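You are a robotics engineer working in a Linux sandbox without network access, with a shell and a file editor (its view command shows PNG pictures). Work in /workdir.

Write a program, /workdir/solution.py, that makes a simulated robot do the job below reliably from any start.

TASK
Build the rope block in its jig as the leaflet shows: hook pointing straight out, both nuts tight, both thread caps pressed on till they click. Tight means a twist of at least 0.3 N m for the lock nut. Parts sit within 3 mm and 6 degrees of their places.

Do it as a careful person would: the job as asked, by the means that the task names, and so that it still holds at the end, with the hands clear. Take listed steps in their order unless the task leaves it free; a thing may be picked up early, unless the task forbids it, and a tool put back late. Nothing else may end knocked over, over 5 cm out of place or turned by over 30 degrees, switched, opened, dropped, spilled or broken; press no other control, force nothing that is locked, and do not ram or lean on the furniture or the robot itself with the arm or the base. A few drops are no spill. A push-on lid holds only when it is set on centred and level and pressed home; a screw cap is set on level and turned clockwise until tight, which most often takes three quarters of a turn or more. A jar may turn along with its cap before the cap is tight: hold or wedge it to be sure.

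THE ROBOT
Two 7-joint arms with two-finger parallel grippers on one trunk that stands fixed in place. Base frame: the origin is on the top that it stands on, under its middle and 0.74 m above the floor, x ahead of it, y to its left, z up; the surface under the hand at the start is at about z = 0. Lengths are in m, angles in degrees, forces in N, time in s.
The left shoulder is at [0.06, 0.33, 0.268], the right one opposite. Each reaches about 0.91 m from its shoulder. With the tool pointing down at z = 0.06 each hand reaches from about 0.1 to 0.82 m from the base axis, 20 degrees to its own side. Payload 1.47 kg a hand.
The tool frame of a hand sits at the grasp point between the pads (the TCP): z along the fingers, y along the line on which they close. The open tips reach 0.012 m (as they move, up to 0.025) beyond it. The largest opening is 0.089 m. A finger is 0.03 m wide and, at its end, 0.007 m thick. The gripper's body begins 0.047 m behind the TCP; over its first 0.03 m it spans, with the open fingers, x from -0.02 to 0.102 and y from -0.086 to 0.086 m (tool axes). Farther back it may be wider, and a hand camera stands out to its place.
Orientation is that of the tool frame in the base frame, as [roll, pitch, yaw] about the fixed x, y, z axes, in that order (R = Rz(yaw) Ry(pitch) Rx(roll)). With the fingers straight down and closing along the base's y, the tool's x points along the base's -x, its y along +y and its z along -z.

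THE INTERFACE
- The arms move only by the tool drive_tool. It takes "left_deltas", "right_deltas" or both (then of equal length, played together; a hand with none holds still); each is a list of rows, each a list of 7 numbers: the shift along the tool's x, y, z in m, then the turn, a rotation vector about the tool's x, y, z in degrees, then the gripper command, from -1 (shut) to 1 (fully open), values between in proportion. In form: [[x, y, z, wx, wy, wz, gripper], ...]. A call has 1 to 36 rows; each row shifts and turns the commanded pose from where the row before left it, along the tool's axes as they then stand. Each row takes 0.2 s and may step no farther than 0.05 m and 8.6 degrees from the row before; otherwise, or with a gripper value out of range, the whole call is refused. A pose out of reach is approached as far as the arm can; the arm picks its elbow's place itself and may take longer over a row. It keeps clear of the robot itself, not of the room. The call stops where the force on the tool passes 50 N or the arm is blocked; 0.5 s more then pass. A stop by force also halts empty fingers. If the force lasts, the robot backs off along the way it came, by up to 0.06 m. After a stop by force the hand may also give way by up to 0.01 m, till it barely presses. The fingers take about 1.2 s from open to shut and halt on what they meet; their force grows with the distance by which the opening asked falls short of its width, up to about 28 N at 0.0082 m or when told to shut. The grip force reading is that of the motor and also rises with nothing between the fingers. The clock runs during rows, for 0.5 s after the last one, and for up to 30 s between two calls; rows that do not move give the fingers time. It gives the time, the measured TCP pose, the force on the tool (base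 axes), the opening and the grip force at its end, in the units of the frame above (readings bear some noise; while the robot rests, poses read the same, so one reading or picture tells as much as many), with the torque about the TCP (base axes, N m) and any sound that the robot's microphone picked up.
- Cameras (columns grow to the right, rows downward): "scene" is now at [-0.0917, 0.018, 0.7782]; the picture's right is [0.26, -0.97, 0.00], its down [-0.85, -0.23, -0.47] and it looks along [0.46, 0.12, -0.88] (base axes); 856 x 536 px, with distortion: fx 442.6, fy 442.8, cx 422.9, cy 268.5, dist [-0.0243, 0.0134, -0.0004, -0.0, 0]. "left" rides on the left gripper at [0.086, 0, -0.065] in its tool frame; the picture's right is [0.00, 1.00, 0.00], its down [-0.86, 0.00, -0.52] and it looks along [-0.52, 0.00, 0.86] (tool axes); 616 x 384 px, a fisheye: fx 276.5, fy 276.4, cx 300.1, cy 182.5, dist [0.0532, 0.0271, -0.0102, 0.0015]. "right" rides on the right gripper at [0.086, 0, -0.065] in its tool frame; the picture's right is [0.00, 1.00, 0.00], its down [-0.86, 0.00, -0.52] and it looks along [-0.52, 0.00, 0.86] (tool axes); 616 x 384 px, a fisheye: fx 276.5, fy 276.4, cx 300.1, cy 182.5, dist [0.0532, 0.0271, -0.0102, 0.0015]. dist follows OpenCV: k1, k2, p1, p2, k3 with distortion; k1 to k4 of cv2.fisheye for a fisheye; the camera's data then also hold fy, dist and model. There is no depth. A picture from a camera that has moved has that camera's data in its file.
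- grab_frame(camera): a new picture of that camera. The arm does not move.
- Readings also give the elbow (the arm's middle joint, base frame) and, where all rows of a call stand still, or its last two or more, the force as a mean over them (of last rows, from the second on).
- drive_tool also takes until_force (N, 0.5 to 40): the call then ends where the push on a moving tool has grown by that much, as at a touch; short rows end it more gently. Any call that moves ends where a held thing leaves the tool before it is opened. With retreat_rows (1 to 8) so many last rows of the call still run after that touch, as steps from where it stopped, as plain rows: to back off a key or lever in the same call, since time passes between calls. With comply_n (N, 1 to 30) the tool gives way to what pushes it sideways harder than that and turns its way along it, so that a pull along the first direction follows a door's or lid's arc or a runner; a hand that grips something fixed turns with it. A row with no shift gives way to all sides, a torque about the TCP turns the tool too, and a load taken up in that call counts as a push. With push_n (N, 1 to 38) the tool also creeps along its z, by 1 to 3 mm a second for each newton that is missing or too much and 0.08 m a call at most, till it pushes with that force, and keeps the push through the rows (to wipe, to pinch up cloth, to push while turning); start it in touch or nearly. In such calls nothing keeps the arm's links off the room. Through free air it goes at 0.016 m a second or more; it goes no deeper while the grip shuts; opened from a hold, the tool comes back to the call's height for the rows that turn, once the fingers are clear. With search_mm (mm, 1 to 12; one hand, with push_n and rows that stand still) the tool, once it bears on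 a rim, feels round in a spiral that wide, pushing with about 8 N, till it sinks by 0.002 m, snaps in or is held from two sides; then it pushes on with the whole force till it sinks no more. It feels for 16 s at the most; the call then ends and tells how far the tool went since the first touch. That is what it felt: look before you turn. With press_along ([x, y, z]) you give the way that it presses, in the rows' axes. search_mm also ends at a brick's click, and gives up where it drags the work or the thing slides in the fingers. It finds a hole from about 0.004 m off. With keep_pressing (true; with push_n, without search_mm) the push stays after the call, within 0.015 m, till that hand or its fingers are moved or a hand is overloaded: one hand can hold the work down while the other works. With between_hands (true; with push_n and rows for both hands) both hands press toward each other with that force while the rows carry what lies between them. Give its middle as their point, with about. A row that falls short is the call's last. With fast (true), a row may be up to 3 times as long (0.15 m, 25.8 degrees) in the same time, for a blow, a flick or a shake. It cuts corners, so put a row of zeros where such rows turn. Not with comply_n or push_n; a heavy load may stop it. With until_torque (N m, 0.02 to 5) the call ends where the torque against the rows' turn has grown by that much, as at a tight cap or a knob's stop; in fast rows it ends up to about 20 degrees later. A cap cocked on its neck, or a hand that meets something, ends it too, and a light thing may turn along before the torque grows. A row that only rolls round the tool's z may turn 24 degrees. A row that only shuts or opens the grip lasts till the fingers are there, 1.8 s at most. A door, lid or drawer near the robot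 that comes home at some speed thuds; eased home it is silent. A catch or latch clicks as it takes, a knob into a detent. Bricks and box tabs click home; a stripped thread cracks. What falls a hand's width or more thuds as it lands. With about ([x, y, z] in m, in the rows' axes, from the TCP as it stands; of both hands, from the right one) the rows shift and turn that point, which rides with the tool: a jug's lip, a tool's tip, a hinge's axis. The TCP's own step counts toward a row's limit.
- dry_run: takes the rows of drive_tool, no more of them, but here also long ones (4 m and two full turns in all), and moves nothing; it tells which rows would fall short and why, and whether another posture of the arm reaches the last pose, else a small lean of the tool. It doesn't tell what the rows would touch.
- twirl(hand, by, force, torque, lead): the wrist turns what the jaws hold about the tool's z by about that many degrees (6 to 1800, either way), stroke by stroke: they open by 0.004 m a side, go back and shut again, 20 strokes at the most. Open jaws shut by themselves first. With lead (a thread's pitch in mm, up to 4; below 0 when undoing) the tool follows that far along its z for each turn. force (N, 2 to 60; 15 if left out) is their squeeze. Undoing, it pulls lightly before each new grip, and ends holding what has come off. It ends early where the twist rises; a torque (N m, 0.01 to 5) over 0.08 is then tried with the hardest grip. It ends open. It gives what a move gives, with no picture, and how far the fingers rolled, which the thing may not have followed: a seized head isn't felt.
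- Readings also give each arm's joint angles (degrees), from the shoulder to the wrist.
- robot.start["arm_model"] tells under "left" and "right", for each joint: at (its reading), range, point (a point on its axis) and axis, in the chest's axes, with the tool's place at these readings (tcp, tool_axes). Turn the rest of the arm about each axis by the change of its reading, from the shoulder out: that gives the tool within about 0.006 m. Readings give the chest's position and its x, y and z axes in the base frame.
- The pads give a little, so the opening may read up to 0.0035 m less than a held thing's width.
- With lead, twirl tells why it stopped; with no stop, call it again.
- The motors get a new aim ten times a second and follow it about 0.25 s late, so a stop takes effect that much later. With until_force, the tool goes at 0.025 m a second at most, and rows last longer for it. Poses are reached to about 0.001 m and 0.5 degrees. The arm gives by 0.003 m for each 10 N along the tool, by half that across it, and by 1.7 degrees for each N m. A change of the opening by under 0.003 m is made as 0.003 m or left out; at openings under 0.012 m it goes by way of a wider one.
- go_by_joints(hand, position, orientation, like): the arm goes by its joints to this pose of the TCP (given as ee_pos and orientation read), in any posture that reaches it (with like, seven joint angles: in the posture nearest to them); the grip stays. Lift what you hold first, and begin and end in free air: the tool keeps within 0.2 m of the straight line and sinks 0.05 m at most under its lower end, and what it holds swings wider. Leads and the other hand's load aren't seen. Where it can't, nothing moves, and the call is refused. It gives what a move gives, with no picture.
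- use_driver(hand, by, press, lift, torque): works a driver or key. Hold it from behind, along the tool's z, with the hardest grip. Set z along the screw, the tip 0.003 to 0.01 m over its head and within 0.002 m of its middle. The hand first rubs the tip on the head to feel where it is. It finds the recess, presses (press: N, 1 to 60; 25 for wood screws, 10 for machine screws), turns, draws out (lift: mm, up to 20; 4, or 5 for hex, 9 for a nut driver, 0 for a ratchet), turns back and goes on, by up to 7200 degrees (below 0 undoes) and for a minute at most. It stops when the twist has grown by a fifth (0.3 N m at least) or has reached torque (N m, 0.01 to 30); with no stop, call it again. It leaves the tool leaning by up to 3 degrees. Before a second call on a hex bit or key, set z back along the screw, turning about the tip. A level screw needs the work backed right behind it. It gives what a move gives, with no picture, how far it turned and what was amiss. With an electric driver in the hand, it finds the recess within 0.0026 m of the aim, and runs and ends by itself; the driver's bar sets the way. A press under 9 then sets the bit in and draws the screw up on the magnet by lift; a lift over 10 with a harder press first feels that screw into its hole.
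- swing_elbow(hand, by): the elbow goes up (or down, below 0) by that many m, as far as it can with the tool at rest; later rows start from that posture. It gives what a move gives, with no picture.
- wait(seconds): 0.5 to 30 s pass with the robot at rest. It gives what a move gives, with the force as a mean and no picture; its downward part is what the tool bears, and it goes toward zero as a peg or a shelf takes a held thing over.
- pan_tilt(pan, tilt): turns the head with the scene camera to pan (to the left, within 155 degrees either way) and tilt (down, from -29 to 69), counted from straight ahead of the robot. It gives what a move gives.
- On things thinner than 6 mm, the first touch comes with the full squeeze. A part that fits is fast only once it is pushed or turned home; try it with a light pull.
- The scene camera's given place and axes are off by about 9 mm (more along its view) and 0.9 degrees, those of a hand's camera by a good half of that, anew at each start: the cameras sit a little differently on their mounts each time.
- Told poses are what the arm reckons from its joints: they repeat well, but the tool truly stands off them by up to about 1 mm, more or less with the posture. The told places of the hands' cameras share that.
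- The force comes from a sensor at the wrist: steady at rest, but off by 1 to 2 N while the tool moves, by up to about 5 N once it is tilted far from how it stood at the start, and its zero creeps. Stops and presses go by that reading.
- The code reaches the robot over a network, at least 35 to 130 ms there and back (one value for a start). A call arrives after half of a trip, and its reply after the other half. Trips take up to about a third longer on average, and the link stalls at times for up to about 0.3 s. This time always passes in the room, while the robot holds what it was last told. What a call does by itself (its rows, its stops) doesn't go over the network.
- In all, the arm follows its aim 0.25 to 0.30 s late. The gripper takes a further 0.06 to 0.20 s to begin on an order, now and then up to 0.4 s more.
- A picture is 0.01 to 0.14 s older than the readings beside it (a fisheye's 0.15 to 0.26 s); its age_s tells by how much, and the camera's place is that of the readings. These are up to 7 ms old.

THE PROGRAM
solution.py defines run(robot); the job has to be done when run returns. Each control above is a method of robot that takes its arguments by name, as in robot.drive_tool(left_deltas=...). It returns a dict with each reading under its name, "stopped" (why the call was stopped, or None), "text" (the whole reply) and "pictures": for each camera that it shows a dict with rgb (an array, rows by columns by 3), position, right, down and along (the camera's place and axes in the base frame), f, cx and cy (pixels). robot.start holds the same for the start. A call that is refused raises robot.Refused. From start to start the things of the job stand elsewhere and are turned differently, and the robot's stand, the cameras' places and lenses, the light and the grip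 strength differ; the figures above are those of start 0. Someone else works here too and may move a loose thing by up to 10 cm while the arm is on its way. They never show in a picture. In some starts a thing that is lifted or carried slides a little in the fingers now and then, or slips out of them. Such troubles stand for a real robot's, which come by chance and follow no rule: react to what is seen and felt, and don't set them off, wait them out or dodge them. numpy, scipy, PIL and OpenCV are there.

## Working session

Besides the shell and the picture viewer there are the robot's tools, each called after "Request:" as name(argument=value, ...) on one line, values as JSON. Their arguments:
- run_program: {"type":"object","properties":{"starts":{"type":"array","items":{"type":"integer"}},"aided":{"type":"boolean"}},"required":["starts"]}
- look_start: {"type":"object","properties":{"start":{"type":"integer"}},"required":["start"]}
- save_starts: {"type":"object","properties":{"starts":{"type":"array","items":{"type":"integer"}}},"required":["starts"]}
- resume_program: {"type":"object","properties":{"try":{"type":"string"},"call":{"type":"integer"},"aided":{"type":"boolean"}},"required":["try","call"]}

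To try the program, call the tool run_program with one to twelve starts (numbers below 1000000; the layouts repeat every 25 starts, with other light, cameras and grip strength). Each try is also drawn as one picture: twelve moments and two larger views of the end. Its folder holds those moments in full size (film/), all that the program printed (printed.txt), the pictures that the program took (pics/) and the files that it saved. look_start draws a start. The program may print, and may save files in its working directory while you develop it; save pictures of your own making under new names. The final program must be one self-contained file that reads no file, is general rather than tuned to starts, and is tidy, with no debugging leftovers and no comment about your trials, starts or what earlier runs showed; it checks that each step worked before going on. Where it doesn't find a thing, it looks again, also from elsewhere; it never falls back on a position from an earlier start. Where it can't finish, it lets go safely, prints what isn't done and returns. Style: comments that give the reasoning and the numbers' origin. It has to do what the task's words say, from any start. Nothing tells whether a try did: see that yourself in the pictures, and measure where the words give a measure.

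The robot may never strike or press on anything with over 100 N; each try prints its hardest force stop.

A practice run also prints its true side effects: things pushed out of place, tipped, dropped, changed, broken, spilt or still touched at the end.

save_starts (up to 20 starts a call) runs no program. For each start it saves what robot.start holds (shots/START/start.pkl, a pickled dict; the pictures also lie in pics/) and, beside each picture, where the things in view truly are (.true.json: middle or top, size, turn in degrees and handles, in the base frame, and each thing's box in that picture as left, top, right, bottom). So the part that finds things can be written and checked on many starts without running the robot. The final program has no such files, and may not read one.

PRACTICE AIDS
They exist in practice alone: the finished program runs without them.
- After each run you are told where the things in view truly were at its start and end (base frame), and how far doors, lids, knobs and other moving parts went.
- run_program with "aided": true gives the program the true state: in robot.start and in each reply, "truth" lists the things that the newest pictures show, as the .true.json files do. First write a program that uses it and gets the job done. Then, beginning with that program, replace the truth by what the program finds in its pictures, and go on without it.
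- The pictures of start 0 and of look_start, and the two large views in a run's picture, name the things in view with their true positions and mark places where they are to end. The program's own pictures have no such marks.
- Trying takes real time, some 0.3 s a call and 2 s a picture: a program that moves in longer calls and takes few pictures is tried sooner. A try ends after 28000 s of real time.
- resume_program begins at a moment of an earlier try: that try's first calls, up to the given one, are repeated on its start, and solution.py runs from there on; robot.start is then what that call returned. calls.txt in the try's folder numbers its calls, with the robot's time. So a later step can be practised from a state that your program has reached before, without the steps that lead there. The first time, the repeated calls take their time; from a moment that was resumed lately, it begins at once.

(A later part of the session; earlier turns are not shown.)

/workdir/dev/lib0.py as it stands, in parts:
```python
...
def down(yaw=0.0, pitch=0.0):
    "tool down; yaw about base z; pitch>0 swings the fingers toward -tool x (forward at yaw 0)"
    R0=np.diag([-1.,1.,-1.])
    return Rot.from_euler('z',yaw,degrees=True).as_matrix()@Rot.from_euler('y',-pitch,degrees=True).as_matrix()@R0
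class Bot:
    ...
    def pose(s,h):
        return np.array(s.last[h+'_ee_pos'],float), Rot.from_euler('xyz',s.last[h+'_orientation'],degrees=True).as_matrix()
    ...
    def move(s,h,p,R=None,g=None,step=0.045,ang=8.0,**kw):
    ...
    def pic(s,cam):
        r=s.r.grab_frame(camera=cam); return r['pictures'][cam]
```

View /tmp/m_a.png

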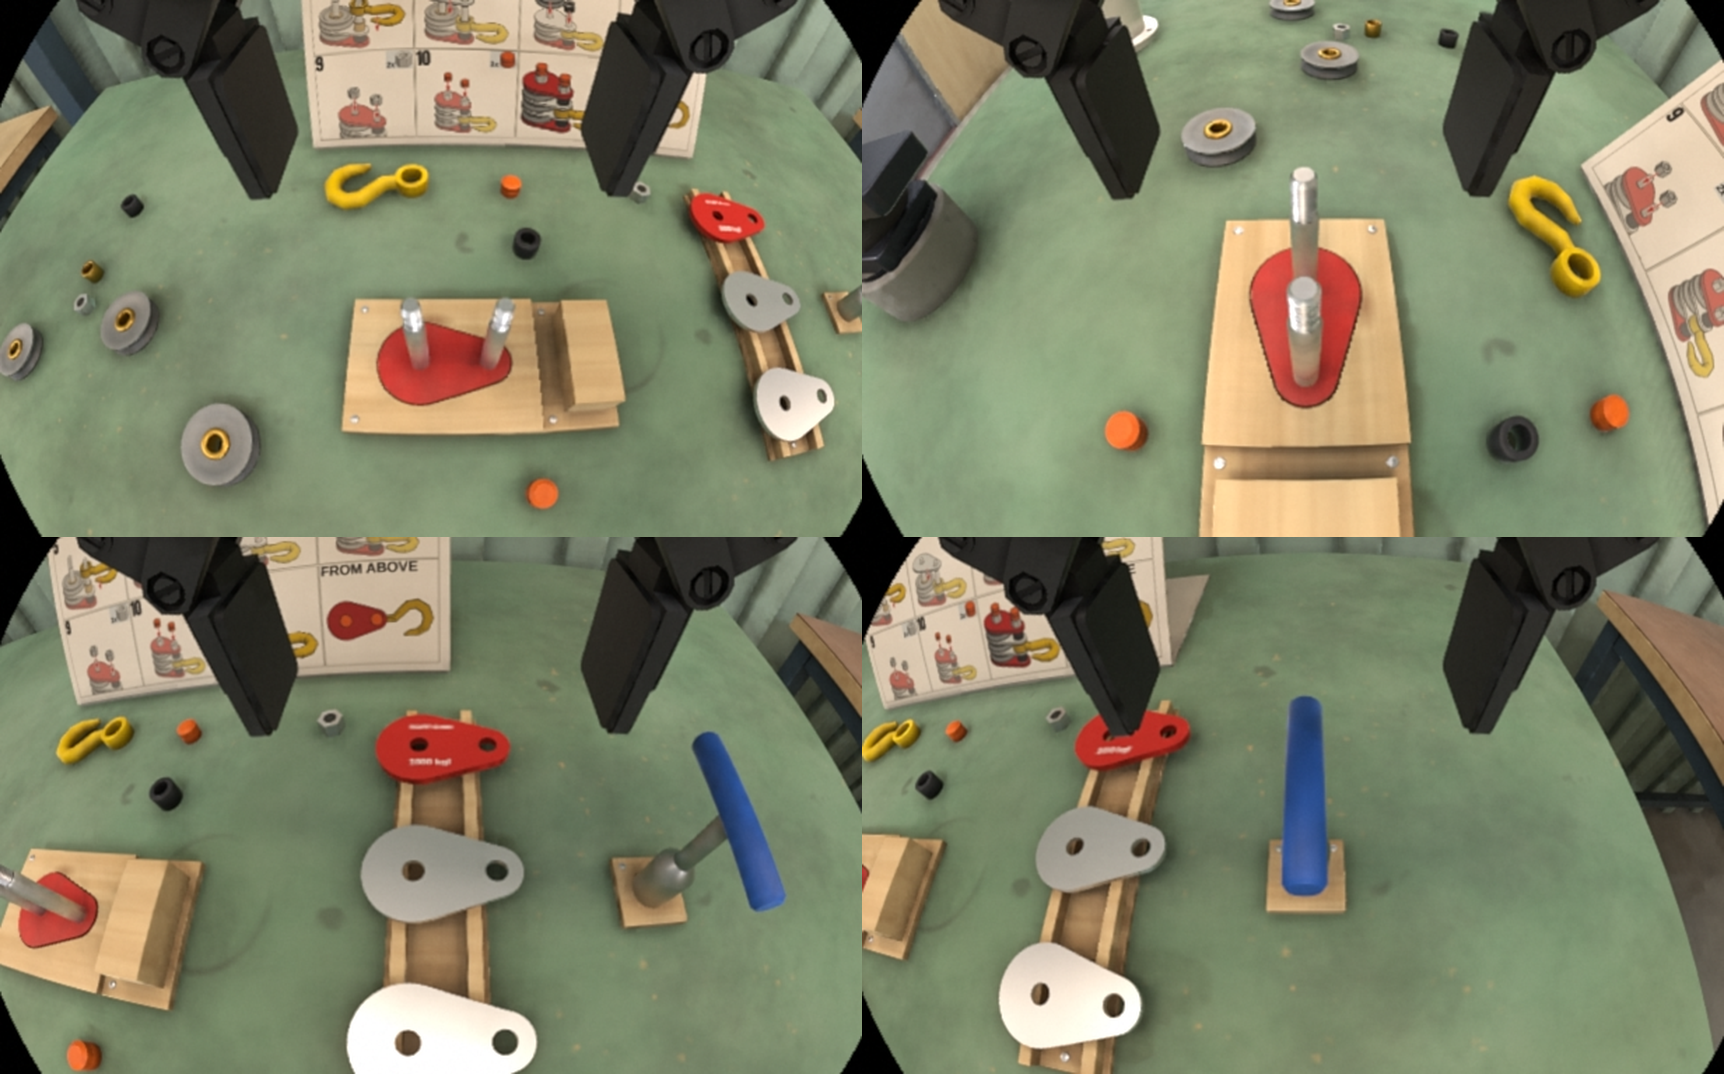

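View /tmp/m_b.png

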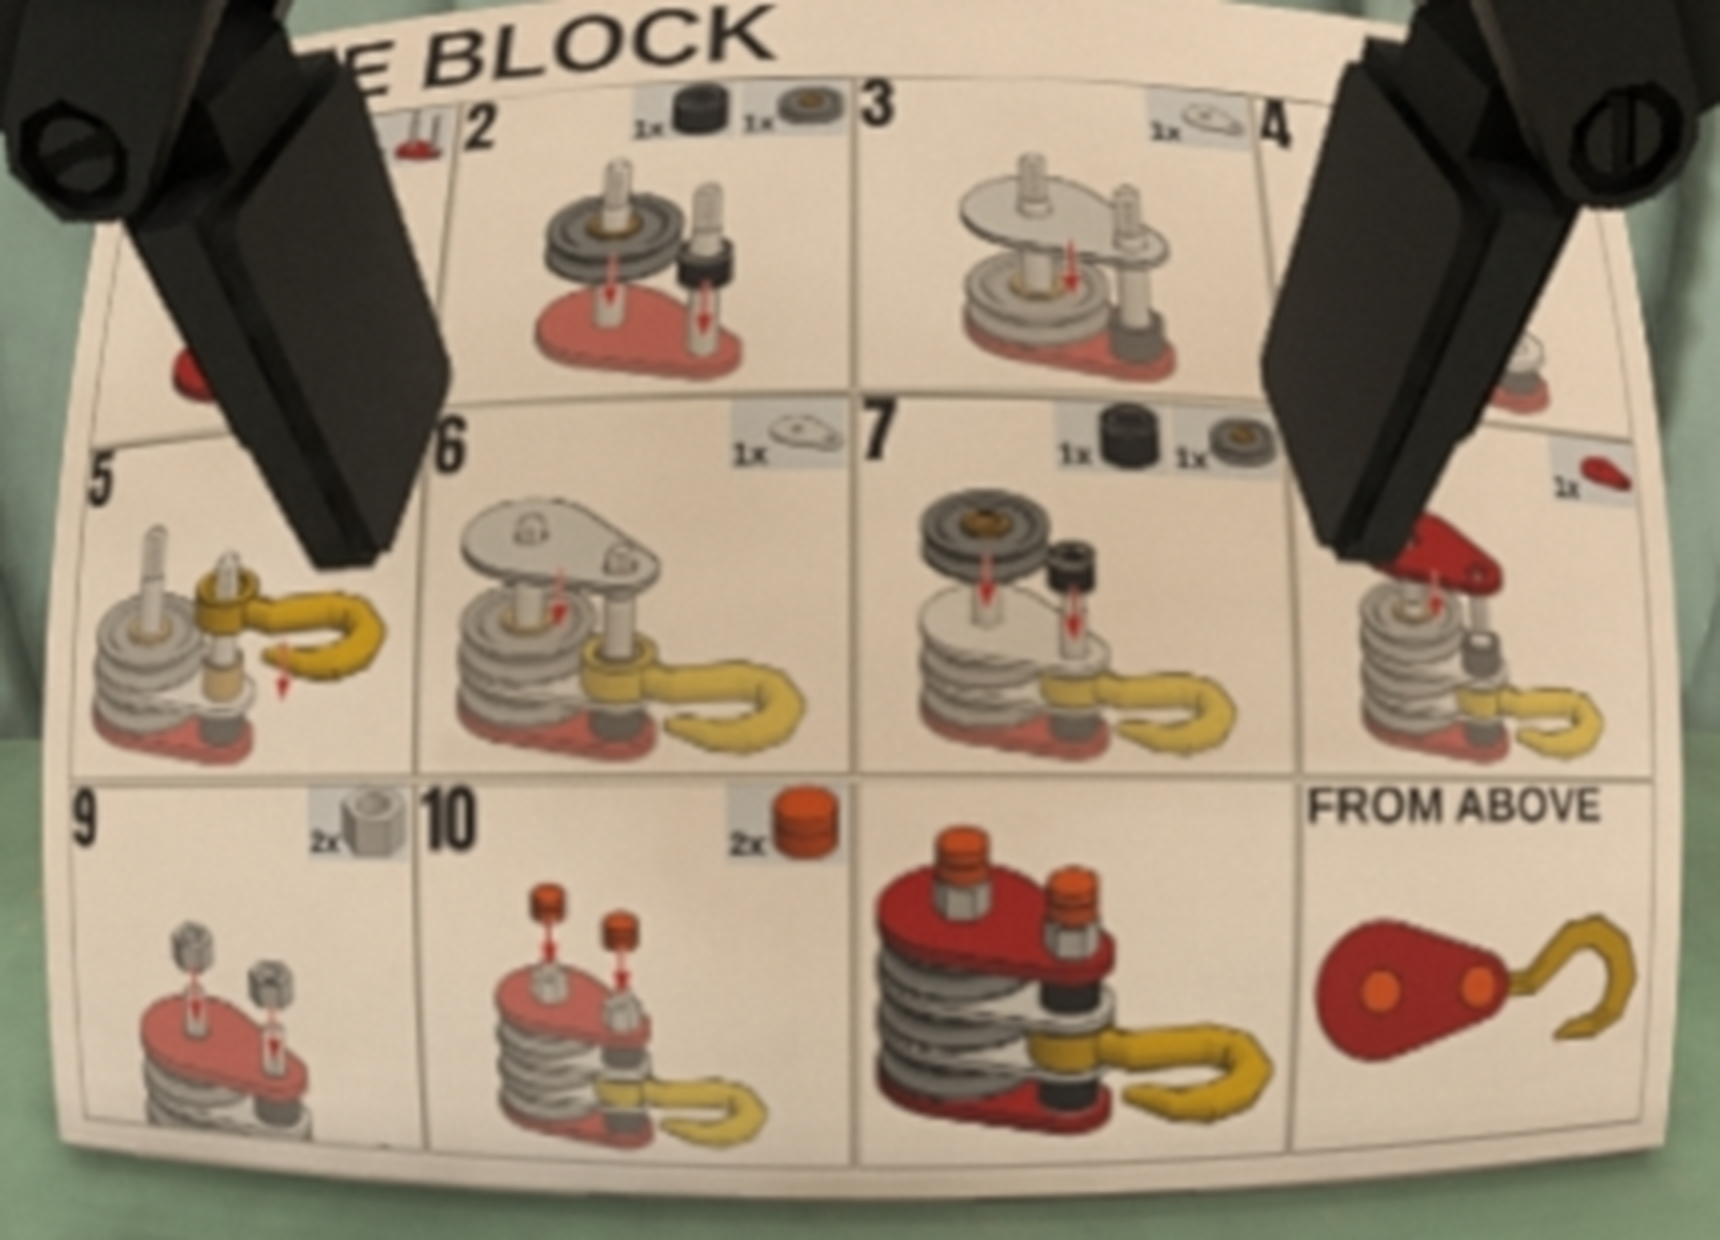

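```bash
cd /workdir && cat > dev/rec.py <<'EOF'
import pickle, numpy as np
class Rec:
    "Development only: passes calls on to the robot and keeps them for offline study."
    def __init__(s,robot):
        s._r=robot; s.start=robot.start; s.Refused=robot.Refused; s.calls=[('start',{},robot.start)]
    def __getattr__(s,name):
        f=getattr(s._r,name)
        def g(**kw):
            r=f(**kw); s.calls.append((name,kw,r)); return r
        return g
    def save(s,name='calls.pkl'):
        pickle.dump(s.calls,open(name,'wb'))
EOF
cat > solution.py <<'EOF'
import sys; sys.path.insert(0,'/workdir/dev')
from lib0 import *
from rec import Rec
def run(robot):
    robot=Rec(robot)
    try: go(robot)
    finally: robot.save()
def go(robot):
    b=Bot(robot)
    h='right'
    b.move('left',[0.35,0.4,0.3])
    b.move(h,[0.36,-0.2,0.15],down(0))
    for i in range(4):
        b.last=robot.drive_tool(right_deltas=[[0,0,0,0,0,0,1]]); print('zero',b.last['time'],b.last['right_ee_pos'],b.last['right_orientation'])
    for i in range(6):
        b.last=robot.drive_tool(right_deltas=[[0,0.0003,0,0,0,0,1]]); print('y.3',b.last['time'],b.last['right_ee_pos'],b.last['right_orientation'])
    for i in range(4):
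        b.last=robot.drive_tool(right_deltas=[[0,0.02*(-1)**i,0,0,0,0,1]]); print('y20',b.last['time'],b.last['right_ee_pos'],b.last['right_orientation'])
    for i in range(4):
        b.last=robot.drive_tool(right_deltas=[[0,0.02*(-1)**i,0,0,0,0,1]]+[[0,0,0,0,0,0,1]]*3); print('y20w',b.last['time'],b.last['right_ee_pos'],b.last['right_orientation'])
    for tgt,yaw in (([0.08,-0.007,0.03],0),([0.08,-0.007,0.03],90),([0.08,-0.007,0.03],180),([0.124,0.224,0.03],0),([0.95,0.2,0.03],0),([0.15,-0.33,0.03],0),([0.3,-0.33,0.03],170)):
        p0,R0=b.pose(h); R=down(yaw); p=np.array(tgt)
        r=robot.dry_run(right_deltas=[[*(R0.T@(p+[0,0,0.12]-p0)),*Rot.from_matrix(R0.T@R).as_rotvec(degrees=True),1],[0,0,0.12,0,0,0,1]])
        print(tgt,yaw,r)
    b.move(h,[0.2,-0.2,0.10],down(0))
    for g in (1,0.5,0.25,0,-0.25,-0.5,-0.75,-1):
        b.last=robot.drive_tool(right_deltas=[[0,0,0,0,0,0,g]]); b.g[h]=g
        print('g',g,b.last['time'],b.last['right_grip_width'],b.last['right_gripper_force'])
        b.pic(h)
        b.move(h,[0.2,-0.2,0.033],down(0))
        b.move(h,[0.2,-0.2,0.005],down(0),step=0.001,until_force=3)
        print(b.last['text'] if g==1 else '')
        b.last=robot.wait(seconds=0.5); print('   wait',b.last['right_ee_pos'],b.last['right_ft_force'])
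        b.move(h,[0.2,-0.2,0.10],down(0))
    b.move(h,[0.3,-0.046,0.17],down(0),g=1)
    for yaw in (0,45,90,135,-45,-90):
        b.move(h,[0.3,-0.046,0.17],down(yaw)); b.pic(h); print(b.last['text'].split('right joints')[-1][:60])
    for p,yaw,pitch in (([0.3,-0.046,0.13],0,0),([0.3,-0.046,0.25],0,0),([0.3,-0.046,0.17],0,-25),([0.35,0.0,0.17],0,-25),([0.35,-0.1,0.17],0,-25)):
        b.move(h,p,down(yaw,pitch)); b.pic(h)
EOF
```

```text
(no output)
```

Request:
run_program(starts=[1])

```text
start 1: the program ran to its end; ended at 108 s after 99 calls; force stops 0; side effects: none; picture: runs/005_start1/film.png
truly, at the start (base frame, m): rope sheave middle [0.286, 0.375, 0.008], turned 148.0 degrees; rope sheave middle [0.325, 0.227, 0.008], turned 17.0 degrees; rope sheave middle [0.235, 0.108, 0.008], turned 155.0 degrees; divider plate middle [0.25, -0.323, 0.016], turned -90.0 degrees; black spacer middle [0.401, -0.113, 0.008], turned -75.0 degrees; divider plate middle [0.34, -0.323, 0.016], turned -90.0 degrees; black spacer middle [0.463, 0.296, 0.008], turned -43.0 degrees; top cheek plate middle [0.43, -0.323, 0.017], turned -90.0 degrees; brass hook bush middle [0.378, 0.308, 0.008], turned -171.0 degrees; lifting hook middle [0.471, 0.017, 0.008], turned 93.0 degrees; lock nut middle [0.341, 0.301, 0.006], turned 4.0 degrees; thread cap middle [0.467, -0.107, 0.008], turned 108.0 degrees; lock nut middle [0.466, -0.237, 0.006], turned 136.0 degrees; thread cap middle [0.212, -0.106, 0.008], turned 99.0 degrees; block leaflet middle [0.627, -0.119, 0.133], turned -90.0 degrees; pinned cheek plate middle [0.3, -0.046, 0.051], turned -90.0 degrees
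truly, at the end (base frame, m): rope sheave middle [0.286, 0.375, 0.008], turned 148.0 degrees; rope sheave middle [0.325, 0.227, 0.008], turned 17.0 degrees; rope sheave middle [0.235, 0.108, 0.008], turned 155.0 degrees; divider plate middle [0.25, -0.323, 0.016], turned -90.0 degrees; black spacer middle [0.401, -0.113, 0.008], turned -75.0 degrees; divider plate middle [0.34, -0.323, 0.016], turned -90.0 degrees; black spacer middle [0.463, 0.296, 0.008], turned -43.0 degrees; top cheek plate middle [0.43, -0.323, 0.017], turned -90.0 degrees; brass hook bush middle [0.378, 0.308, 0.008], turned -171.0 degrees; lifting hook middle [0.471, 0.017, 0.008], turned 93.0 degrees; lock nut middle [0.341, 0.301, 0.006], turned 4.0 degrees; thread cap middle [0.467, -0.107, 0.008], turned 108.0 degrees; lock nut middle [0.466, -0.237, 0.006], turned 136.0 degrees; thread cap middle [0.212, -0.106, 0.008], turned 99.0 degrees; pinned cheek plate middle [0.3, -0.046, 0.051], turned -90.0 degrees; block leaflet middle [0.627, -0.119, 0.133], turned -90.0 degrees
022 None []
g -0.75 71.9 0.0108 0.1
right t 73.0 err mm [0.2 0.1 0.6] deg [0.3 0.4 0.2] F [0.2, 0.1, 0.1] w 0.0108 None []
right t 75.7 err mm [ 0.1  0.3 20.5] deg [0.1 0.2 0.1] F [0.3, -0.5, 0.4] w 0.0108 stopped in row 10 (right hand): the force on the tool changed by as much as was asked; the commanded pose now lies on the row's line, as far along as the tool got []

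   wait [0.2001, -0.1997, 0.0255] [0.2, -0.2, 0.4]
right t 77.8 err mm [-0.1 -0.4 -0.5] deg [ 0.  -0.1  0.2] F [0.3, 0.1, 0.0] w 0.0108 None []
g -1 79.0 0.0 22.8
right t 80.1 err mm [-0.6  0.3  0. ] deg [0.1 0.1 0.1] F [-0.1, 0.0, 0.1] w 0.0 None []
right t 82.9 err mm [ 0.1  0.3 19.6] deg [-0.1 -0.   0.2] F [0.3, -0.1, 0.3] w 0.0 stopped in row 11 (right hand): the force on the tool changed by as much as was asked; the commanded pose now lies on the row's line, as far along as the tool got []

   wait [0.2001, -0.1997, 0.0246] [0.3, 0.1, 0.3]
right t 85.0 err mm [ 0.1 -0.9 -0.2] deg [-0.2 -0.2  0.2] F [0.2, 0.3, 0.1] w 0.0 None []
right t 86.8 err mm [ 0.   1.6 -0.3] deg [ 0.3  0.3 -0.3] F [0.2, -0.5, 0.4] w 0.0888 None []
right t 87.7 err mm [-0.4 -0.7 -0.3] deg [-0.3 -0.2  0.2] F [0.2, -0.1, -0.1] w 0.0888 None []
 allow a turn about the tool's z of: [300.0, -90.0]
chest po
right t 89.7 err mm [-0.4  0.1  0.1] deg [ 0.2  0.2 -0.2] F [-0.5, 0.4, 0.6] w 0.0888 None []
 allow a turn about the tool's z of: [350.0, -50.0]
chest po
right t 91.6 err mm [0.3 0.  0.2] deg [-0.2 -0.2 -0.1] F [0.0, 0.1, 0.3] w 0.0888 None []
 allow a turn about the tool's z of: [360.0, 0.0]
chest posi
right t 92.9 err mm [-0.5  0.3  0. ] deg [ 0.12 -0.07 28.8 ] F [0.3, 0.3, 0.3] w 0.0888 None []
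 allow a turn about the tool's z of: [360.0, 0.0]
chest posi
right t 97.5 err mm [-0.2  0.1  0.1] deg [ 0.3 -0.1  0.3] F [0.4, -0.4, -0.2] w 0.0888 None []
 allow a turn about the tool's z of: [250.0, -150.0]
chest p
right t 99.4 err mm [-0.2  0.   0. ] deg [ 0.2 -0.1 -0.1] F [0.2, 0.0, 0.0] w 0.0888 None []
 allow a turn about the tool's z of: [200.0, -190.0]
chest p
right t 102.5 err mm [-0.5 -0.2  0.2] deg [-0.4 -0.5 -0. ] F [0.4, 0.1, 0.3] w 0.0888 None []
right t 104.0 err mm [0.2 0.6 1.1] deg [0.1 0.2 0.1] F [0.0, 0.5, -0.4] w 0.0888 None []
right t 105.5 err mm [ 0.2  0.3 -0.3] deg [0.  0.2 0. ] F [0.0, 0.4, 0.2] w 0.0888 None []
right t 106.6 err mm [ 0.5 -0.  -0.8] deg [ 0.2 -0.2  0. ] F [0.6, 0.5, -0.1] w 0.0888 None []
right t 107.9 err mm [-0.6 -0.3  0.7] deg [-0.3 -0.  -0. ] F [0.3, 0.4, 0.0] w 0.0888 None []
```

```bash
cd /workdir; d=$(ls -d runs/* | tail -1); echo $d; ls $d; cat $d/printed.txt | cut -c1-700 | grep -v '^$' | head -150
```

```text
runs/005_start1
calls.pkl
calls.txt
film
film.png
pics
printed.txt
solution.py
left t 2.4 err mm [ 0.5 -0.3 -0.4] deg [ 0.  -0.1  0. ] F [0.0, -0.6, 0.0] w 0.0888 None []
right t 4.1 err mm [-0.2 -0.3 -0.3] deg [-0.1 -0.1 -0. ] F [0.0, -0.3, 0.4] w 0.0888 None []
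zero 4.9 [0.3599, -0.2002, 0.1499] [180.0, 0.0, -180.0]
zero 5.8 [0.3599, -0.2002, 0.1499] [180.0, 0.0, -180.0]
zero 6.6 [0.3599, -0.2002, 0.15] [180.0, 0.0, -180.0]
zero 7.4 [0.3599, -0.2002, 0.15] [180.0, 0.0, -180.0]
y.3 8.2 [0.3599, -0.2002, 0.1499] [180.0, 0.0, -180.0]
y.3 9.1 [0.3599, -0.2002, 0.1499] [180.0, 0.0, -180.0]
y.3 9.9 [0.3601, -0.1988, 0.1498] [180.0, 0.0, -180.0]
y.3 10.8 [0.36, -0.1989, 0.1498] [180.0, 0.0, -180.0]
y.3 11.6 [0.36, -0.1989, 0.1498] [180.0, 0.0, -180.0]
y.3 12.4 [0.3599, -0.198, 0.1499] [180.0, 0.0, -180.0]
y20 13.3 [0.3601, -0.1783, 0.1501] [180.0, 0.1, -180.0]
y20 14.1 [0.3604, -0.1984, 0.1499] [179.9, 0.0, -180.0]
y20 14.9 [0.36, -0.1784, 0.1495] [-179.9, 0.0, -180.0]
y20 15.8 [0.3602, -0.1982, 0.1498] [179.9, 0.0, -180.0]
y20w 17.2 [0.36, -0.1785, 0.15] [180.0, 0.0, -180.0]
y20w 18.6 [0.3602, -0.1981, 0.1498] [180.0, 0.0, -180.0]
y20w 20.1 [0.3598, -0.1786, 0.15] [180.0, 0.0, -180.0]
y20w 21.5 [0.36, -0.1981, 0.1501] [180.0, 0.0, -180.0]
[0.08, -0.007, 0.03] 0 {'stopped': None, 'text': "right hand would fall short: row 1, 2 (row 1: the arm would meet the robot's body; short by 0.015 m and 0.0 degrees; no clear posture reaches the last pose from here; it does with the tool turned by [-21.0, 21.0, 0.0] degrees about the base axes)", 'right hand would fall short': "row 1, 2 (row 1: the arm would meet the robot's body; short by 0.015 m and 0.0 degrees; no clear posture reaches the last pose from here; it does with the tool turned by [-21.0, 21.0, 0.0] degrees about the base axes)", 'pictures': {}}
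[0.08, -0.007, 0.03] 90 {'stopped': None, 'text': "right hand would fall short: row 2 (row 2: the arm would meet the robot's body; short by 0.103 m and 0.0 degrees; no clear posture reaches the last pose from here)", 'right hand would fall short': "row 2 (row 2: the arm would meet the robot's body; short by 0.103 m and 0.0 degrees; no clear posture reaches the last pose from here)", 'pictures': {}}
[0.08, -0.007, 0.03] 180 {'stopped': None, 'text': 'right hand would fall short: row 1, 2 (row 1: joint 2, 7 at its end (1 is at the shoulder); short by 0.091 m and 49.0 degrees; another posture of the arm reaches the last pose)', 'right hand would fall short': 'row 1, 2 (row 1: joint 2, 7 at its end (1 is at the shoulder); short by 0.091 m and 49.0 degrees; another posture of the arm reaches the last pose)', 'pictures': {}}
[0.124, 0.224, 0.03] 0 {'stopped': None, 'text': 'right hand would fall short: row 1, 2 (row 1: the arm would meet the other arm; short by 0.008 m and 0.0 degrees; no clear posture reaches the last pose from here)', 'right hand would fall short': 'row 1, 2 (row 1: the arm would meet the other arm; short by 0.008 m and 0.0 degrees; no clear posture reaches the last pose from here)', 'pictures': {}}
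[0.95, 0.2, 0.03] 0 {'stopped': None, 'text': 'right hand would fall short: row 1, 2 (row 1: the arm is stretched; short by 0.325 m and 0.0 degrees; no clear posture reaches the last pose from here)', 'right hand would fall short': 'row 1, 2 (row 1: the arm is stretched; short by 0.325 m and 0.0 degrees; no clear posture reaches the last pose from here)', 'pictures': {}}
[0.15, -0.33, 0.03] 0 {'stopped': None, 'text': "right hand would fall short: row 1, 2 (row 1: the arm would meet the robot's body; short by 0.081 m and 0.0 degrees; no clear posture reaches the last pose from here)", 'right hand would fall short': "row 1, 2 (row 1: the arm would meet the robot's body; short by 0.081 m and 0.0 degrees; no clear posture reaches the last pose from here)", 'pictures': {}}
[0.3, -0.33, 0.03] 170 {'stopped': None, 'text': 'right hand would fall short: row 1, 2 (row 1: joint 2, 7 at its end (1 is at the shoulder); short by 0.081 m and 94.0 degrees; another posture of the arm reaches the last pose)', 'right hand would fall short': 'row 1, 2 (row 1: joint 2, 7 at its end (1 is at the shoulder); short by 0.081 m and 94.0 degrees; another posture of the arm reaches the last pose)', 'pictures': {}}
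right t 23.6 err mm [ 0.2 -1.  -1. ] deg [-0.  -0.2  0. ] F [0.5, 0.3, 0.2] w 0.0888 None []
g 1 24.4 0.0888 0.1
right t 26.4 err mm [ 0.1 -0.1  0.2] deg [0.1 0.1 0.1] F [0.2, -0.3, -0.2] w 0.0888 None []
right t 31.6 err mm [0.  0.3 7.4] deg [-0. -0.  0.] F [0.2, 0.0, 0.7] w 0.0888 stopped in row 23 (right hand): the force on the tool changed by as much as was asked; the commanded pose now lies on the row's line, as far along as the tool got []
time: 31.6
left_ee_pos: [0.3504, 0.3996, 0.3005]
left_orientation: [-179.8, 0.0, -179.9]
left_ft_force: [-0.1, -0.8, 0.2]
left_moment: [0.11, -0.01, 0.0]
left_grip_width: 0.0888
left_gripper_force: 0.0
left_joint angles: [60.4, -62.1, -44.2, 133.1, -38.4, 98.1, -150.5]
left_elbow: [-0.0271, 0.558, 0.4379]
right_ee_pos: [0.2, -0.1997, 0.0124]
right_orientation: [180.0, 0.0, 180.0]
right_ft_force: [0.2, 0.0, 0.7]
right_moment: [0.02, 0.03, 0.0]
right_grip_width: 0.0888
right_gripper_force: 0.4
right_joint angles: [91.7, -56.4, -81.8, 178.0, -80.5, 56.7, -90.6]
right_elbow: [0.1192, -0.568, 0.4362]
right joints allow a turn about the tool's z of: [250.0, -80.0]
chest position: [-0.0002, 0.0001, 0.268]
chest axes: [[1.0, 0.0, 0.0], [0.0, 1.0, 0.0], [0.0, 0.0, 1.0]]
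head pan, tilt: [4.6, 61.2]
stopped in row 23 (right hand): the force on the tool changed by as much as was asked; the commanded pose now lies on the row's line, as far along as the tool got
   wait [0.2, -0.1997, 0.0124] [0.1, 0.0, 0.4]
right t 33.7 err mm [-0.3 -0.1 -0.1] deg [-0.2 -0.2 -0. ] F [0.2, -0.1, -0.2] w 0.0888 None []
g 0.5 35.0 0.0668 0.0
right t 36.3 err mm [-0.6 -0.2 -0.1] deg [ 0.1  0.1 -0. ] F [0.4, 0.1, 0.4] w 0.0668 None []
right t 40.0 err mm [-0.1  0.5 14.8] deg [0.1 0.1 0.1] F [-0.1, -0.7, 1.1] w 0.0668 stopped in row 16 (right hand): the force on the tool changed by as much as was asked; the commanded pose now lies on the row's line, as far along as the tool got []
   wait [0.1999, -0.1995, 0.0198] [0.1, -0.8, 1.2]
right t 42.1 err mm [-0.5 -0.3 -0.6] deg [ 0.  -0.1  0.1] F [0.4, 0.0, -0.4] w 0.0668 None []
g 0.25 43.1 0.056 0.1
right t 44.2 err mm [ 0.7 -0.6 -0.3] deg [ 0.1  0.1 -0.3] F [0.0, 0.0, 0.3] w 0.056 None []
right t 47.2 err mm [ 0.5 -0.3 17. ] deg [-0.  -0.1 -0.3] F [0.1, 0.1, 0.6] w 0.056 stopped in row 12 (right hand): the force on the tool changed by as much as was asked; the commanded pose now lies on the row's line, as far along as the tool got []
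   wait [0.2005, -0.2003, 0.022] [0.1, -0.1, 0.7]
right t 49.5 err mm [-0.7 -0.3  0.3] deg [-0.3  0.2  0.1] F [0.0, 0.3, -0.2] w 0.056 None []
g 0 50.5 0.0448 0.0
right t 51.7 err mm [ 1.3 -0.6 -0.5] deg [0.2 0.1 0.2] F [0.1, -0.3, -0.1] w 0.0448 None []
right t 54.5 err mm [ 0.9  0.  19. ] deg [-0.  -0.   0.2] F [0.1, -0.2, 0.4] w 0.0448 stopped in row 11 (right hand): the force on the tool changed by as much as was asked; the commanded pose now lies on the row's line, as far along as the tool got []
   wait [0.2009, -0.2001, 0.024] [0.5, 0.0, 0.0]
right t 56.6 err mm [-1.4 -0.2  0. ] deg [-0.2 -0.2 -0.3] F [0.3, -0.1, 0.5] w 0.0448 None []
g -0.25 57.8 0.0328 0.0
right t 58.9 err mm [ 0.2  0.  -0.2] deg [-0.   0.3  0.2] F [0.5, -0.4, 0.2] w 0.0328 None []
right t 61.6 err mm [ 0.8  0.3 20. ] deg [-0.1  0.2  0.2] F [0.0, 0.4, 0.5] w 0.0328 stopped in row 11 (right hand): the force on the tool changed by as much as was asked; the commanded pose now lies on the row's line, as far along as the tool got []
   wait [0.2008, -0.1996, 0.025] [0.4, 0.2, 0.2]
right t 63.7 err mm [-0.5  0.3  0.1] deg [ 0.1 -0.2 -0.3] F [0.5, -0.1, 0.3] w 0.0328 None []
g -0.5 65.0 0.022 0.1
right t 66.1 err mm [-0.1  0.  -0.3] deg [0.4 0.1 0.3] F [0.0, -0.3, -0.2] w 0.022 None []
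right t 68.7 err mm [-0.2 -0.3 20.3] deg [-0.1 -0.   0.2] F [0.4, 0.2, 0.8] w 0.022 stopped in row 10 (right hand): the force on the tool changed by as much as was asked; the commanded pose now lies on the row's line, as far along as the tool got []
   wait [0.1996, -0.2002, 0.0254] [0.1, 0.2, 0.7]
right t 70.9 err mm [-0.2  0.1 -0.4] deg [ 0.1 -0.4 -0.3] F [0.3, 0.1, 0.1] w 0.022 None []
g -0.75 71.9 0.0108 0.1
right t 73.0 err mm [0.2 0.1 0.6] deg [0.3 0.4 0.2] F [0.2, 0.1, 0.1] w 0.0108 None []
right t 75.7 err mm [ 0.1  0.3 20.5] deg [0.1 0.2 0.1] F [0.3, -0.5, 0.4] w 0.0108 stopped in row 10 (right hand): the force on the tool changed by as much as was asked; the commanded pose now lies on the row's line, as far along as the tool got []
   wait [0.2001, -0.1997, 0.0255] [0.2, -0.2, 0.4]
right t 77.8 err mm [-0.1 -0.4 -0.5] deg [ 0.  -0.1  0.2] F [0.3, 0.1, 0.0] w 0.0108 None []
g -1 79.0 0.0 22.8
right t 80.1 err mm [-0.6  0.3  0. ] deg [0.1 0.1 0.1] F [-0.1, 0.0, 0.1] w 0.0 None []
right t 82.9 err mm [ 0.1  0.3 19.6] deg [-0.1 -0.   0.2] F [0.3, -0.1, 0.3] w 0.0 stopped in row 11 (right hand): the force on the tool changed by as much as was asked; the commanded pose now lies on the row's line, as far along as the tool got []
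   wait [0.2001, -0.1997, 0.0246] [0.3, 0.1, 0.3]
right t 85.0 err mm [ 0.1 -0.9 -0.2] deg [-0.2 -0.2  0.2] F [0.2, 0.3, 0.1] w 0.0 None []
right t 86.8 err mm [ 0.   1.6 -0.3] deg [ 0.3  0.3 -0.3] F [0.2, -0.5, 0.4] w 0.0888 None []
right t 87.7 err mm [-0.4 -0.7 -0.3] deg [-0.3 -0.2  0.2] F [0.2, -0.1, -0.1] w 0.0888 None []
 allow a turn about the tool's z of: [300.0, -90.0]
chest po
right t 89.7 err mm [-0.4  0.1  0.1] deg [ 0.2  0.2 -0.2] F [-0.5, 0.4, 0.6] w 0.0888 None []
 allow a turn about the tool's z of: [350.0, -50.0]
chest po
right t 91.6 err mm [0.3 0.  0.2] deg [-0.2 -0.2 -0.1] F [0.0, 0.1, 0.3] w 0.0888 None []
 allow a turn about the tool's z of: [360.0, 0.0]
chest posi
right t 92.9 err mm [-0.5  0.3  0. ] deg [ 0.12 -0.07 28.8 ] F [0.3, 0.3, 0.3] w 0.0888 None []
 allow a turn about the tool's z of: [360.0, 0.0]
chest posi
right t 97.5 err mm [-0.2  0.1  0.1] deg [ 0.3 -0.1  0.3] F [0.4, -0.4, -0.2] w 0.0888 None []
 allow a turn about the tool's z of: [250.0, -150.0]
chest p
right t 99.4 err mm [-0.2  0.   0. ] deg [ 0.2 -0.1 -0.1] F [0.2, 0.0, 0.0] w 0.0888 None []
 allow a turn about the tool's z of: [200.0, -190.0]
chest p
right t 102.5 err mm [-0.5 -0.2  0.2] deg [-0.4 -0.5 -0. ] F [0.4, 0.1, 0.3] w 0.0888 None []
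right t 104.0 err mm [0.2 0.6 1.1] deg [0.1 0.2 0.1] F [0.0, 0.5, -0.4] w 0.0888 None []
right t 105.5 err mm [ 0.2  0.3 -0.3] deg [0.  0.2 0. ] F [0.0, 0.4, 0.2] w 0.0888 None []
right t 106.6 err mm [ 0.5 -0.  -0.8] deg [ 0.2 -0.2  0. ] F [0.6, 0.5, -0.1] w 0.0888 None []
right t 107.9 err mm [-0.6 -0.3  0.7] deg [-0.3 -0.  -0. ] F [0.3, 0.4, 0.0] w 0.0888 None []
```

```bash
cd /workdir && cat > dev/cam0.py <<'EOF'
import numpy as np, pickle, cv2
from scipy.spatial.transform import Rotation as Rot
def shots(path,cam):
    calls=pickle.load(open(path,'rb')); out=[]; last=None
    for n,kw,r in calls:
        if cam+'_ee_pos' in r: last=r
        if cam in r.get('pictures',{}): out.append((r['pictures'][cam],last))
    return out
def proj(pic,P,dp=np.zeros(3),dr=np.zeros(3)):
    Rc=np.c_[pic['right'],pic['down'],pic['along']]
    u,_,vt=np.linalg.svd(Rc); Rc=u@vt
    C=pic['position']+Rc@dp; Rc=Rc@Rot.from_rotvec(dr).as_matrix()
    q=(np.atleast_2d(P)-C)@Rc
    r=np.hypot(q[:,0],q[:,1]); th=np.arctan2(r,q[:,2]); k=pic['dist']
    td=th*(1+k[0]*th**2+k[1]*th**4+k[2]*th**6+k[3]*th**8)/np.maximum(r,1e-12)
    return np.c_[pic['f']*q[:,0]*td+pic['cx'],pic['fy']*q[:,1]*td+pic['cy']]
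EOF
cd dev; python3 -c "
from cam0 import *
S=shots('../runs/005_start1/calls.pkl','right')
for pic,r in S:
    p=np.array(r['right_ee_pos']);R=Rot.from_euler('xyz',r['right_orientation'],degrees=True).as_matrix()
    Rc=np.c_[pic['right'],pic['down'],pic['along']]
    print(p,r['right_orientation'],np.round(R.T@(pic['position']-p)*1e3,2),np.round(R.T@Rc[:,2],4),np.round(R.T@Rc[:,0],4),pic['age_s'])
import pickle
for s in range(0,25,3):
    d=pickle.load(open(f'../shots/{s}/start.pkl','rb'))
    for h in ('left','right'):
        pic=d['pictures'][h];R=np.array(d['arm_model'][h]['tool_axes']).T
        print(s,h,np.round(R.T@(pic['position']-d[h+'_ee_pos'])*1e3,2),np.round(R.T@pic['along'],4),pic['f'],pic['cx'],pic['dist'][0],end=' | ')
    print()
from PIL import Image
W=Image.new('RGB',(616*3,384*3))
for i,k in enumerate([1,4,6,8,9,11,15,17,19]): W.paste(Image.fromarray(S[k][0]['rgb']),((i%3)*616,(i//3)*384))
W.save('/tmp/m_a.png')
"
```

```text
[ 0.4447 -0.1282  0.292 ] [180.0, 0.0, -180.0] [ 86.5   0.4 -65.2] [-5.185e-01  3.000e-04  8.551e-01] [ 2.e-04  1.e+00 -2.e-04] 0.249
[ 0.2005 -0.2009  0.0994] [180.0, 0.0, 180.0] [ 86.3   0.5 -65. ] [-5.184e-01  1.000e-04  8.551e-01] [-3.e-04  1.e+00 -2.e-04] 0.251
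[ 0.1997 -0.2     0.1001] [179.9, 0.2, -180.0] [ 86.27   0.21 -65.2 ] [-5.172e-01 -1.000e-04  8.558e-01] [-6.e-04  1.e+00 -3.e-04] 0.234
[ 0.1995 -0.2001  0.1004] [-179.9, 0.0, 179.9] [ 86.2    0.14 -65.3 ] [-5.172e-01  4.000e-04  8.559e-01] [ 0.e+00  1.e+00 -5.e-04] 0.252
[ 0.1994 -0.2002  0.1003] [179.8, -0.2, 179.9] [ 8.613e+01  8.000e-02 -6.510e+01] [-5.179e-01  5.000e-04  8.554e-01] [-2.e-04  1.e+00 -7.e-04] 0.256
[ 0.1989 -0.2003  0.0999] [179.9, 0.2, -179.7] [ 86.17   0.37 -65.2 ] [-5.179e-01 -1.000e-04  8.554e-01] [7.e-04 1.e+00 5.e-04] 0.243
[ 0.1995 -0.1997  0.1   ] [-179.8, 0.1, -179.7] [ 8.649e+01 -7.000e-02 -6.515e+01] [-0.5184  0.0009  0.8552] [ 6.e-04  1.e+00 -7.e-04] 0.234
[ 0.1998 -0.1999  0.0994] [-179.9, 0.3, -179.7] [ 85.86   0.24 -65.25] [-5.172e-01 -2.000e-04  8.558e-01] [8.e-04 1.e+00 7.e-04] 0.245
[ 0.2    -0.2002  0.0995] [-180.0, 0.0, -179.7] [ 86.4   -0.15 -65.  ] [-5.177e-01 -1.000e-04  8.556e-01] [-0.e+00  1.e+00  1.e-04] 0.243
[ 0.2996 -0.0467  0.1697] [179.7, 0.2, 179.8] [ 86.27   0.14 -65.1 ] [-5.180e-01 -7.000e-04  8.554e-01] [-5.e-04  1.e+00  3.e-04] 0.226
[ 0.2996 -0.0459  0.1701] [-179.8, -0.2, -134.8] [ 86.     0.14 -65.  ] [-0.52    0.0012  0.8542] [-0.0019  1.     -0.0025] 0.232
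[ 0.3003 -0.046   0.1702] [179.8, 0.2, -89.9] [ 86.27  -0.32 -65.2 ] [-5.172e-01 -4.000e-04  8.558e-01] [9.e-04 1.e+00 1.e-03] 0.238
[ 0.2995 -0.0457  0.17  ] [-179.9, 0.1, -73.8] [ 86.08  -0.38 -65.15] [-0.5157 -0.0013  0.8568] [6.0e-04 1.0e+00 1.9e-03] 0.228
[ 0.2998 -0.0459  0.1701] [-179.7, 0.1, 134.7] [ 86.51   0.12 -65.15] [-0.5176  0.0018  0.8556] [ 0.0016  1.     -0.0011] 0.228
[ 0.2998 -0.046   0.17  ] [-179.8, 0.1, 90.1] [ 86.19   0.12 -65.25] [-5.166e-01  7.000e-04  8.562e-01] [-0.001   1.     -0.0014] 0.244
[ 0.2995 -0.0462  0.1302] [179.6, 0.5, 180.0] [ 86.13   0.65 -65.15] [-0.5181 -0.0013  0.8554] [-9.e-04  1.e+00  9.e-04] 0.257
[ 0.3002 -0.0454  0.2511] [-179.9, -0.2, 179.9] [ 86.23   0.24 -65.2 ] [-5.179e-01  1.000e-04  8.554e-01] [-5.e-04  1.e+00 -3.e-04] 0.247
[ 0.3002 -0.0457  0.1697] [-180.0, -25.2, 180.0] [ 86.49   0.2  -64.96] [-5.186e-01  8.000e-04  8.551e-01] [-3.0e-04  1.0e+00 -1.1e-03] 0.23
[ 0.3505 -0.      0.1692] [-179.8, -24.8, -180.0] [ 8.677e+01  7.000e-02 -6.500e+01] [-0.5184  0.0011  0.8552] [-0.      1.     -0.0013] 0.248
[ 0.3494 -0.1003  0.1707] [179.7, -25.0, -180.0] [ 86.53   0.24 -65.35] [-5.171e-01 -8.000e-04  8.558e-01] [-8.e-04  1.e+00  4.e-04] 0.231
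0 left [ 86.6   -0.27 -64.1 ] [-0.5177 -0.      0.8555] 276.5 300.1 0.0532 | 0 right [ 8.616e+01 -1.000e-02 -6.545e+01] [-5.181e-01 -3.000e-04  8.554e-01] 276.5 300.1 0.0532 | 
3 left [ 85.99  -0.   -63.62] [-0.516   0.0018  0.8565] 276.5 300.1 0.0532 | 3 right [ 86.04  -0.18 -65.55] [-0.5158  0.0017  0.8567] 276.5 300.1 0.0532 | 
6 left [ 86.    -0.18 -64.03] [-0.5163  0.0019  0.8564] 276.5 300.1 0.0532 | 6 right [ 85.98  -0.2  -65.33] [-0.5164  0.0017  0.8563] 276.5 300.1 0.0532 | 
9 left [ 85.59  -0.24 -63.81] [-5.190e-01  8.000e-04  8.549e-01] 276.5 300.1 0.0532 | 9 right [ 8.608e+01 -3.000e-02 -6.543e+01] [-5.190e-01  4.000e-04  8.549e-01] 276.5 300.1 0.0532 | 
12 left [ 85.93  -0.56 -64.29] [-5.169e-01 -1.000e-04  8.561e-01] 276.5 300.1 0.0532 | 12 right [ 8.621e+01  3.000e-02 -6.489e+01] [-5.168e-01 -1.000e-04  8.561e-01] 276.5 300.1 0.0532 | 
15 left [ 86.54   0.14 -64.35] [-0.5172  0.0011  0.8559] 276.5 300.1 0.0532 | 15 right [ 8.628e+01  6.000e-02 -6.519e+01] [-0.5171  0.0012  0.8559] 276.5 300.1 0.0532 | 
18 left [ 86.31   0.39 -64.09] [-5.177e-01  8.000e-04  8.555e-01] 276.5 300.1 0.0532 | 18 right [ 86.4    0.12 -64.73] [-0.5179  0.0011  0.8555] 276.5 300.1 0.0532 | 
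21 left [ 86.21  -0.46 -64.08] [-5.173e-01 -3.000e-04  8.558e-01] 276.5 300.1 0.0532 | 21 right [ 86.2   -0.11 -65.17] [-5.175e-01 -3.000e-04  8.557e-01] 276.5 300.1 0.0532 | 
24 left [ 86.09  -0.35 -64.22] [-5.177e-01 -5.000e-04  8.555e-01] 276.5 300.1 0.0532 | 24 right [ 86.18  -0.19 -65.03] [-5.173e-01 -5.000e-04  8.559e-01] 276.5 300.1 0.0532 | 
```

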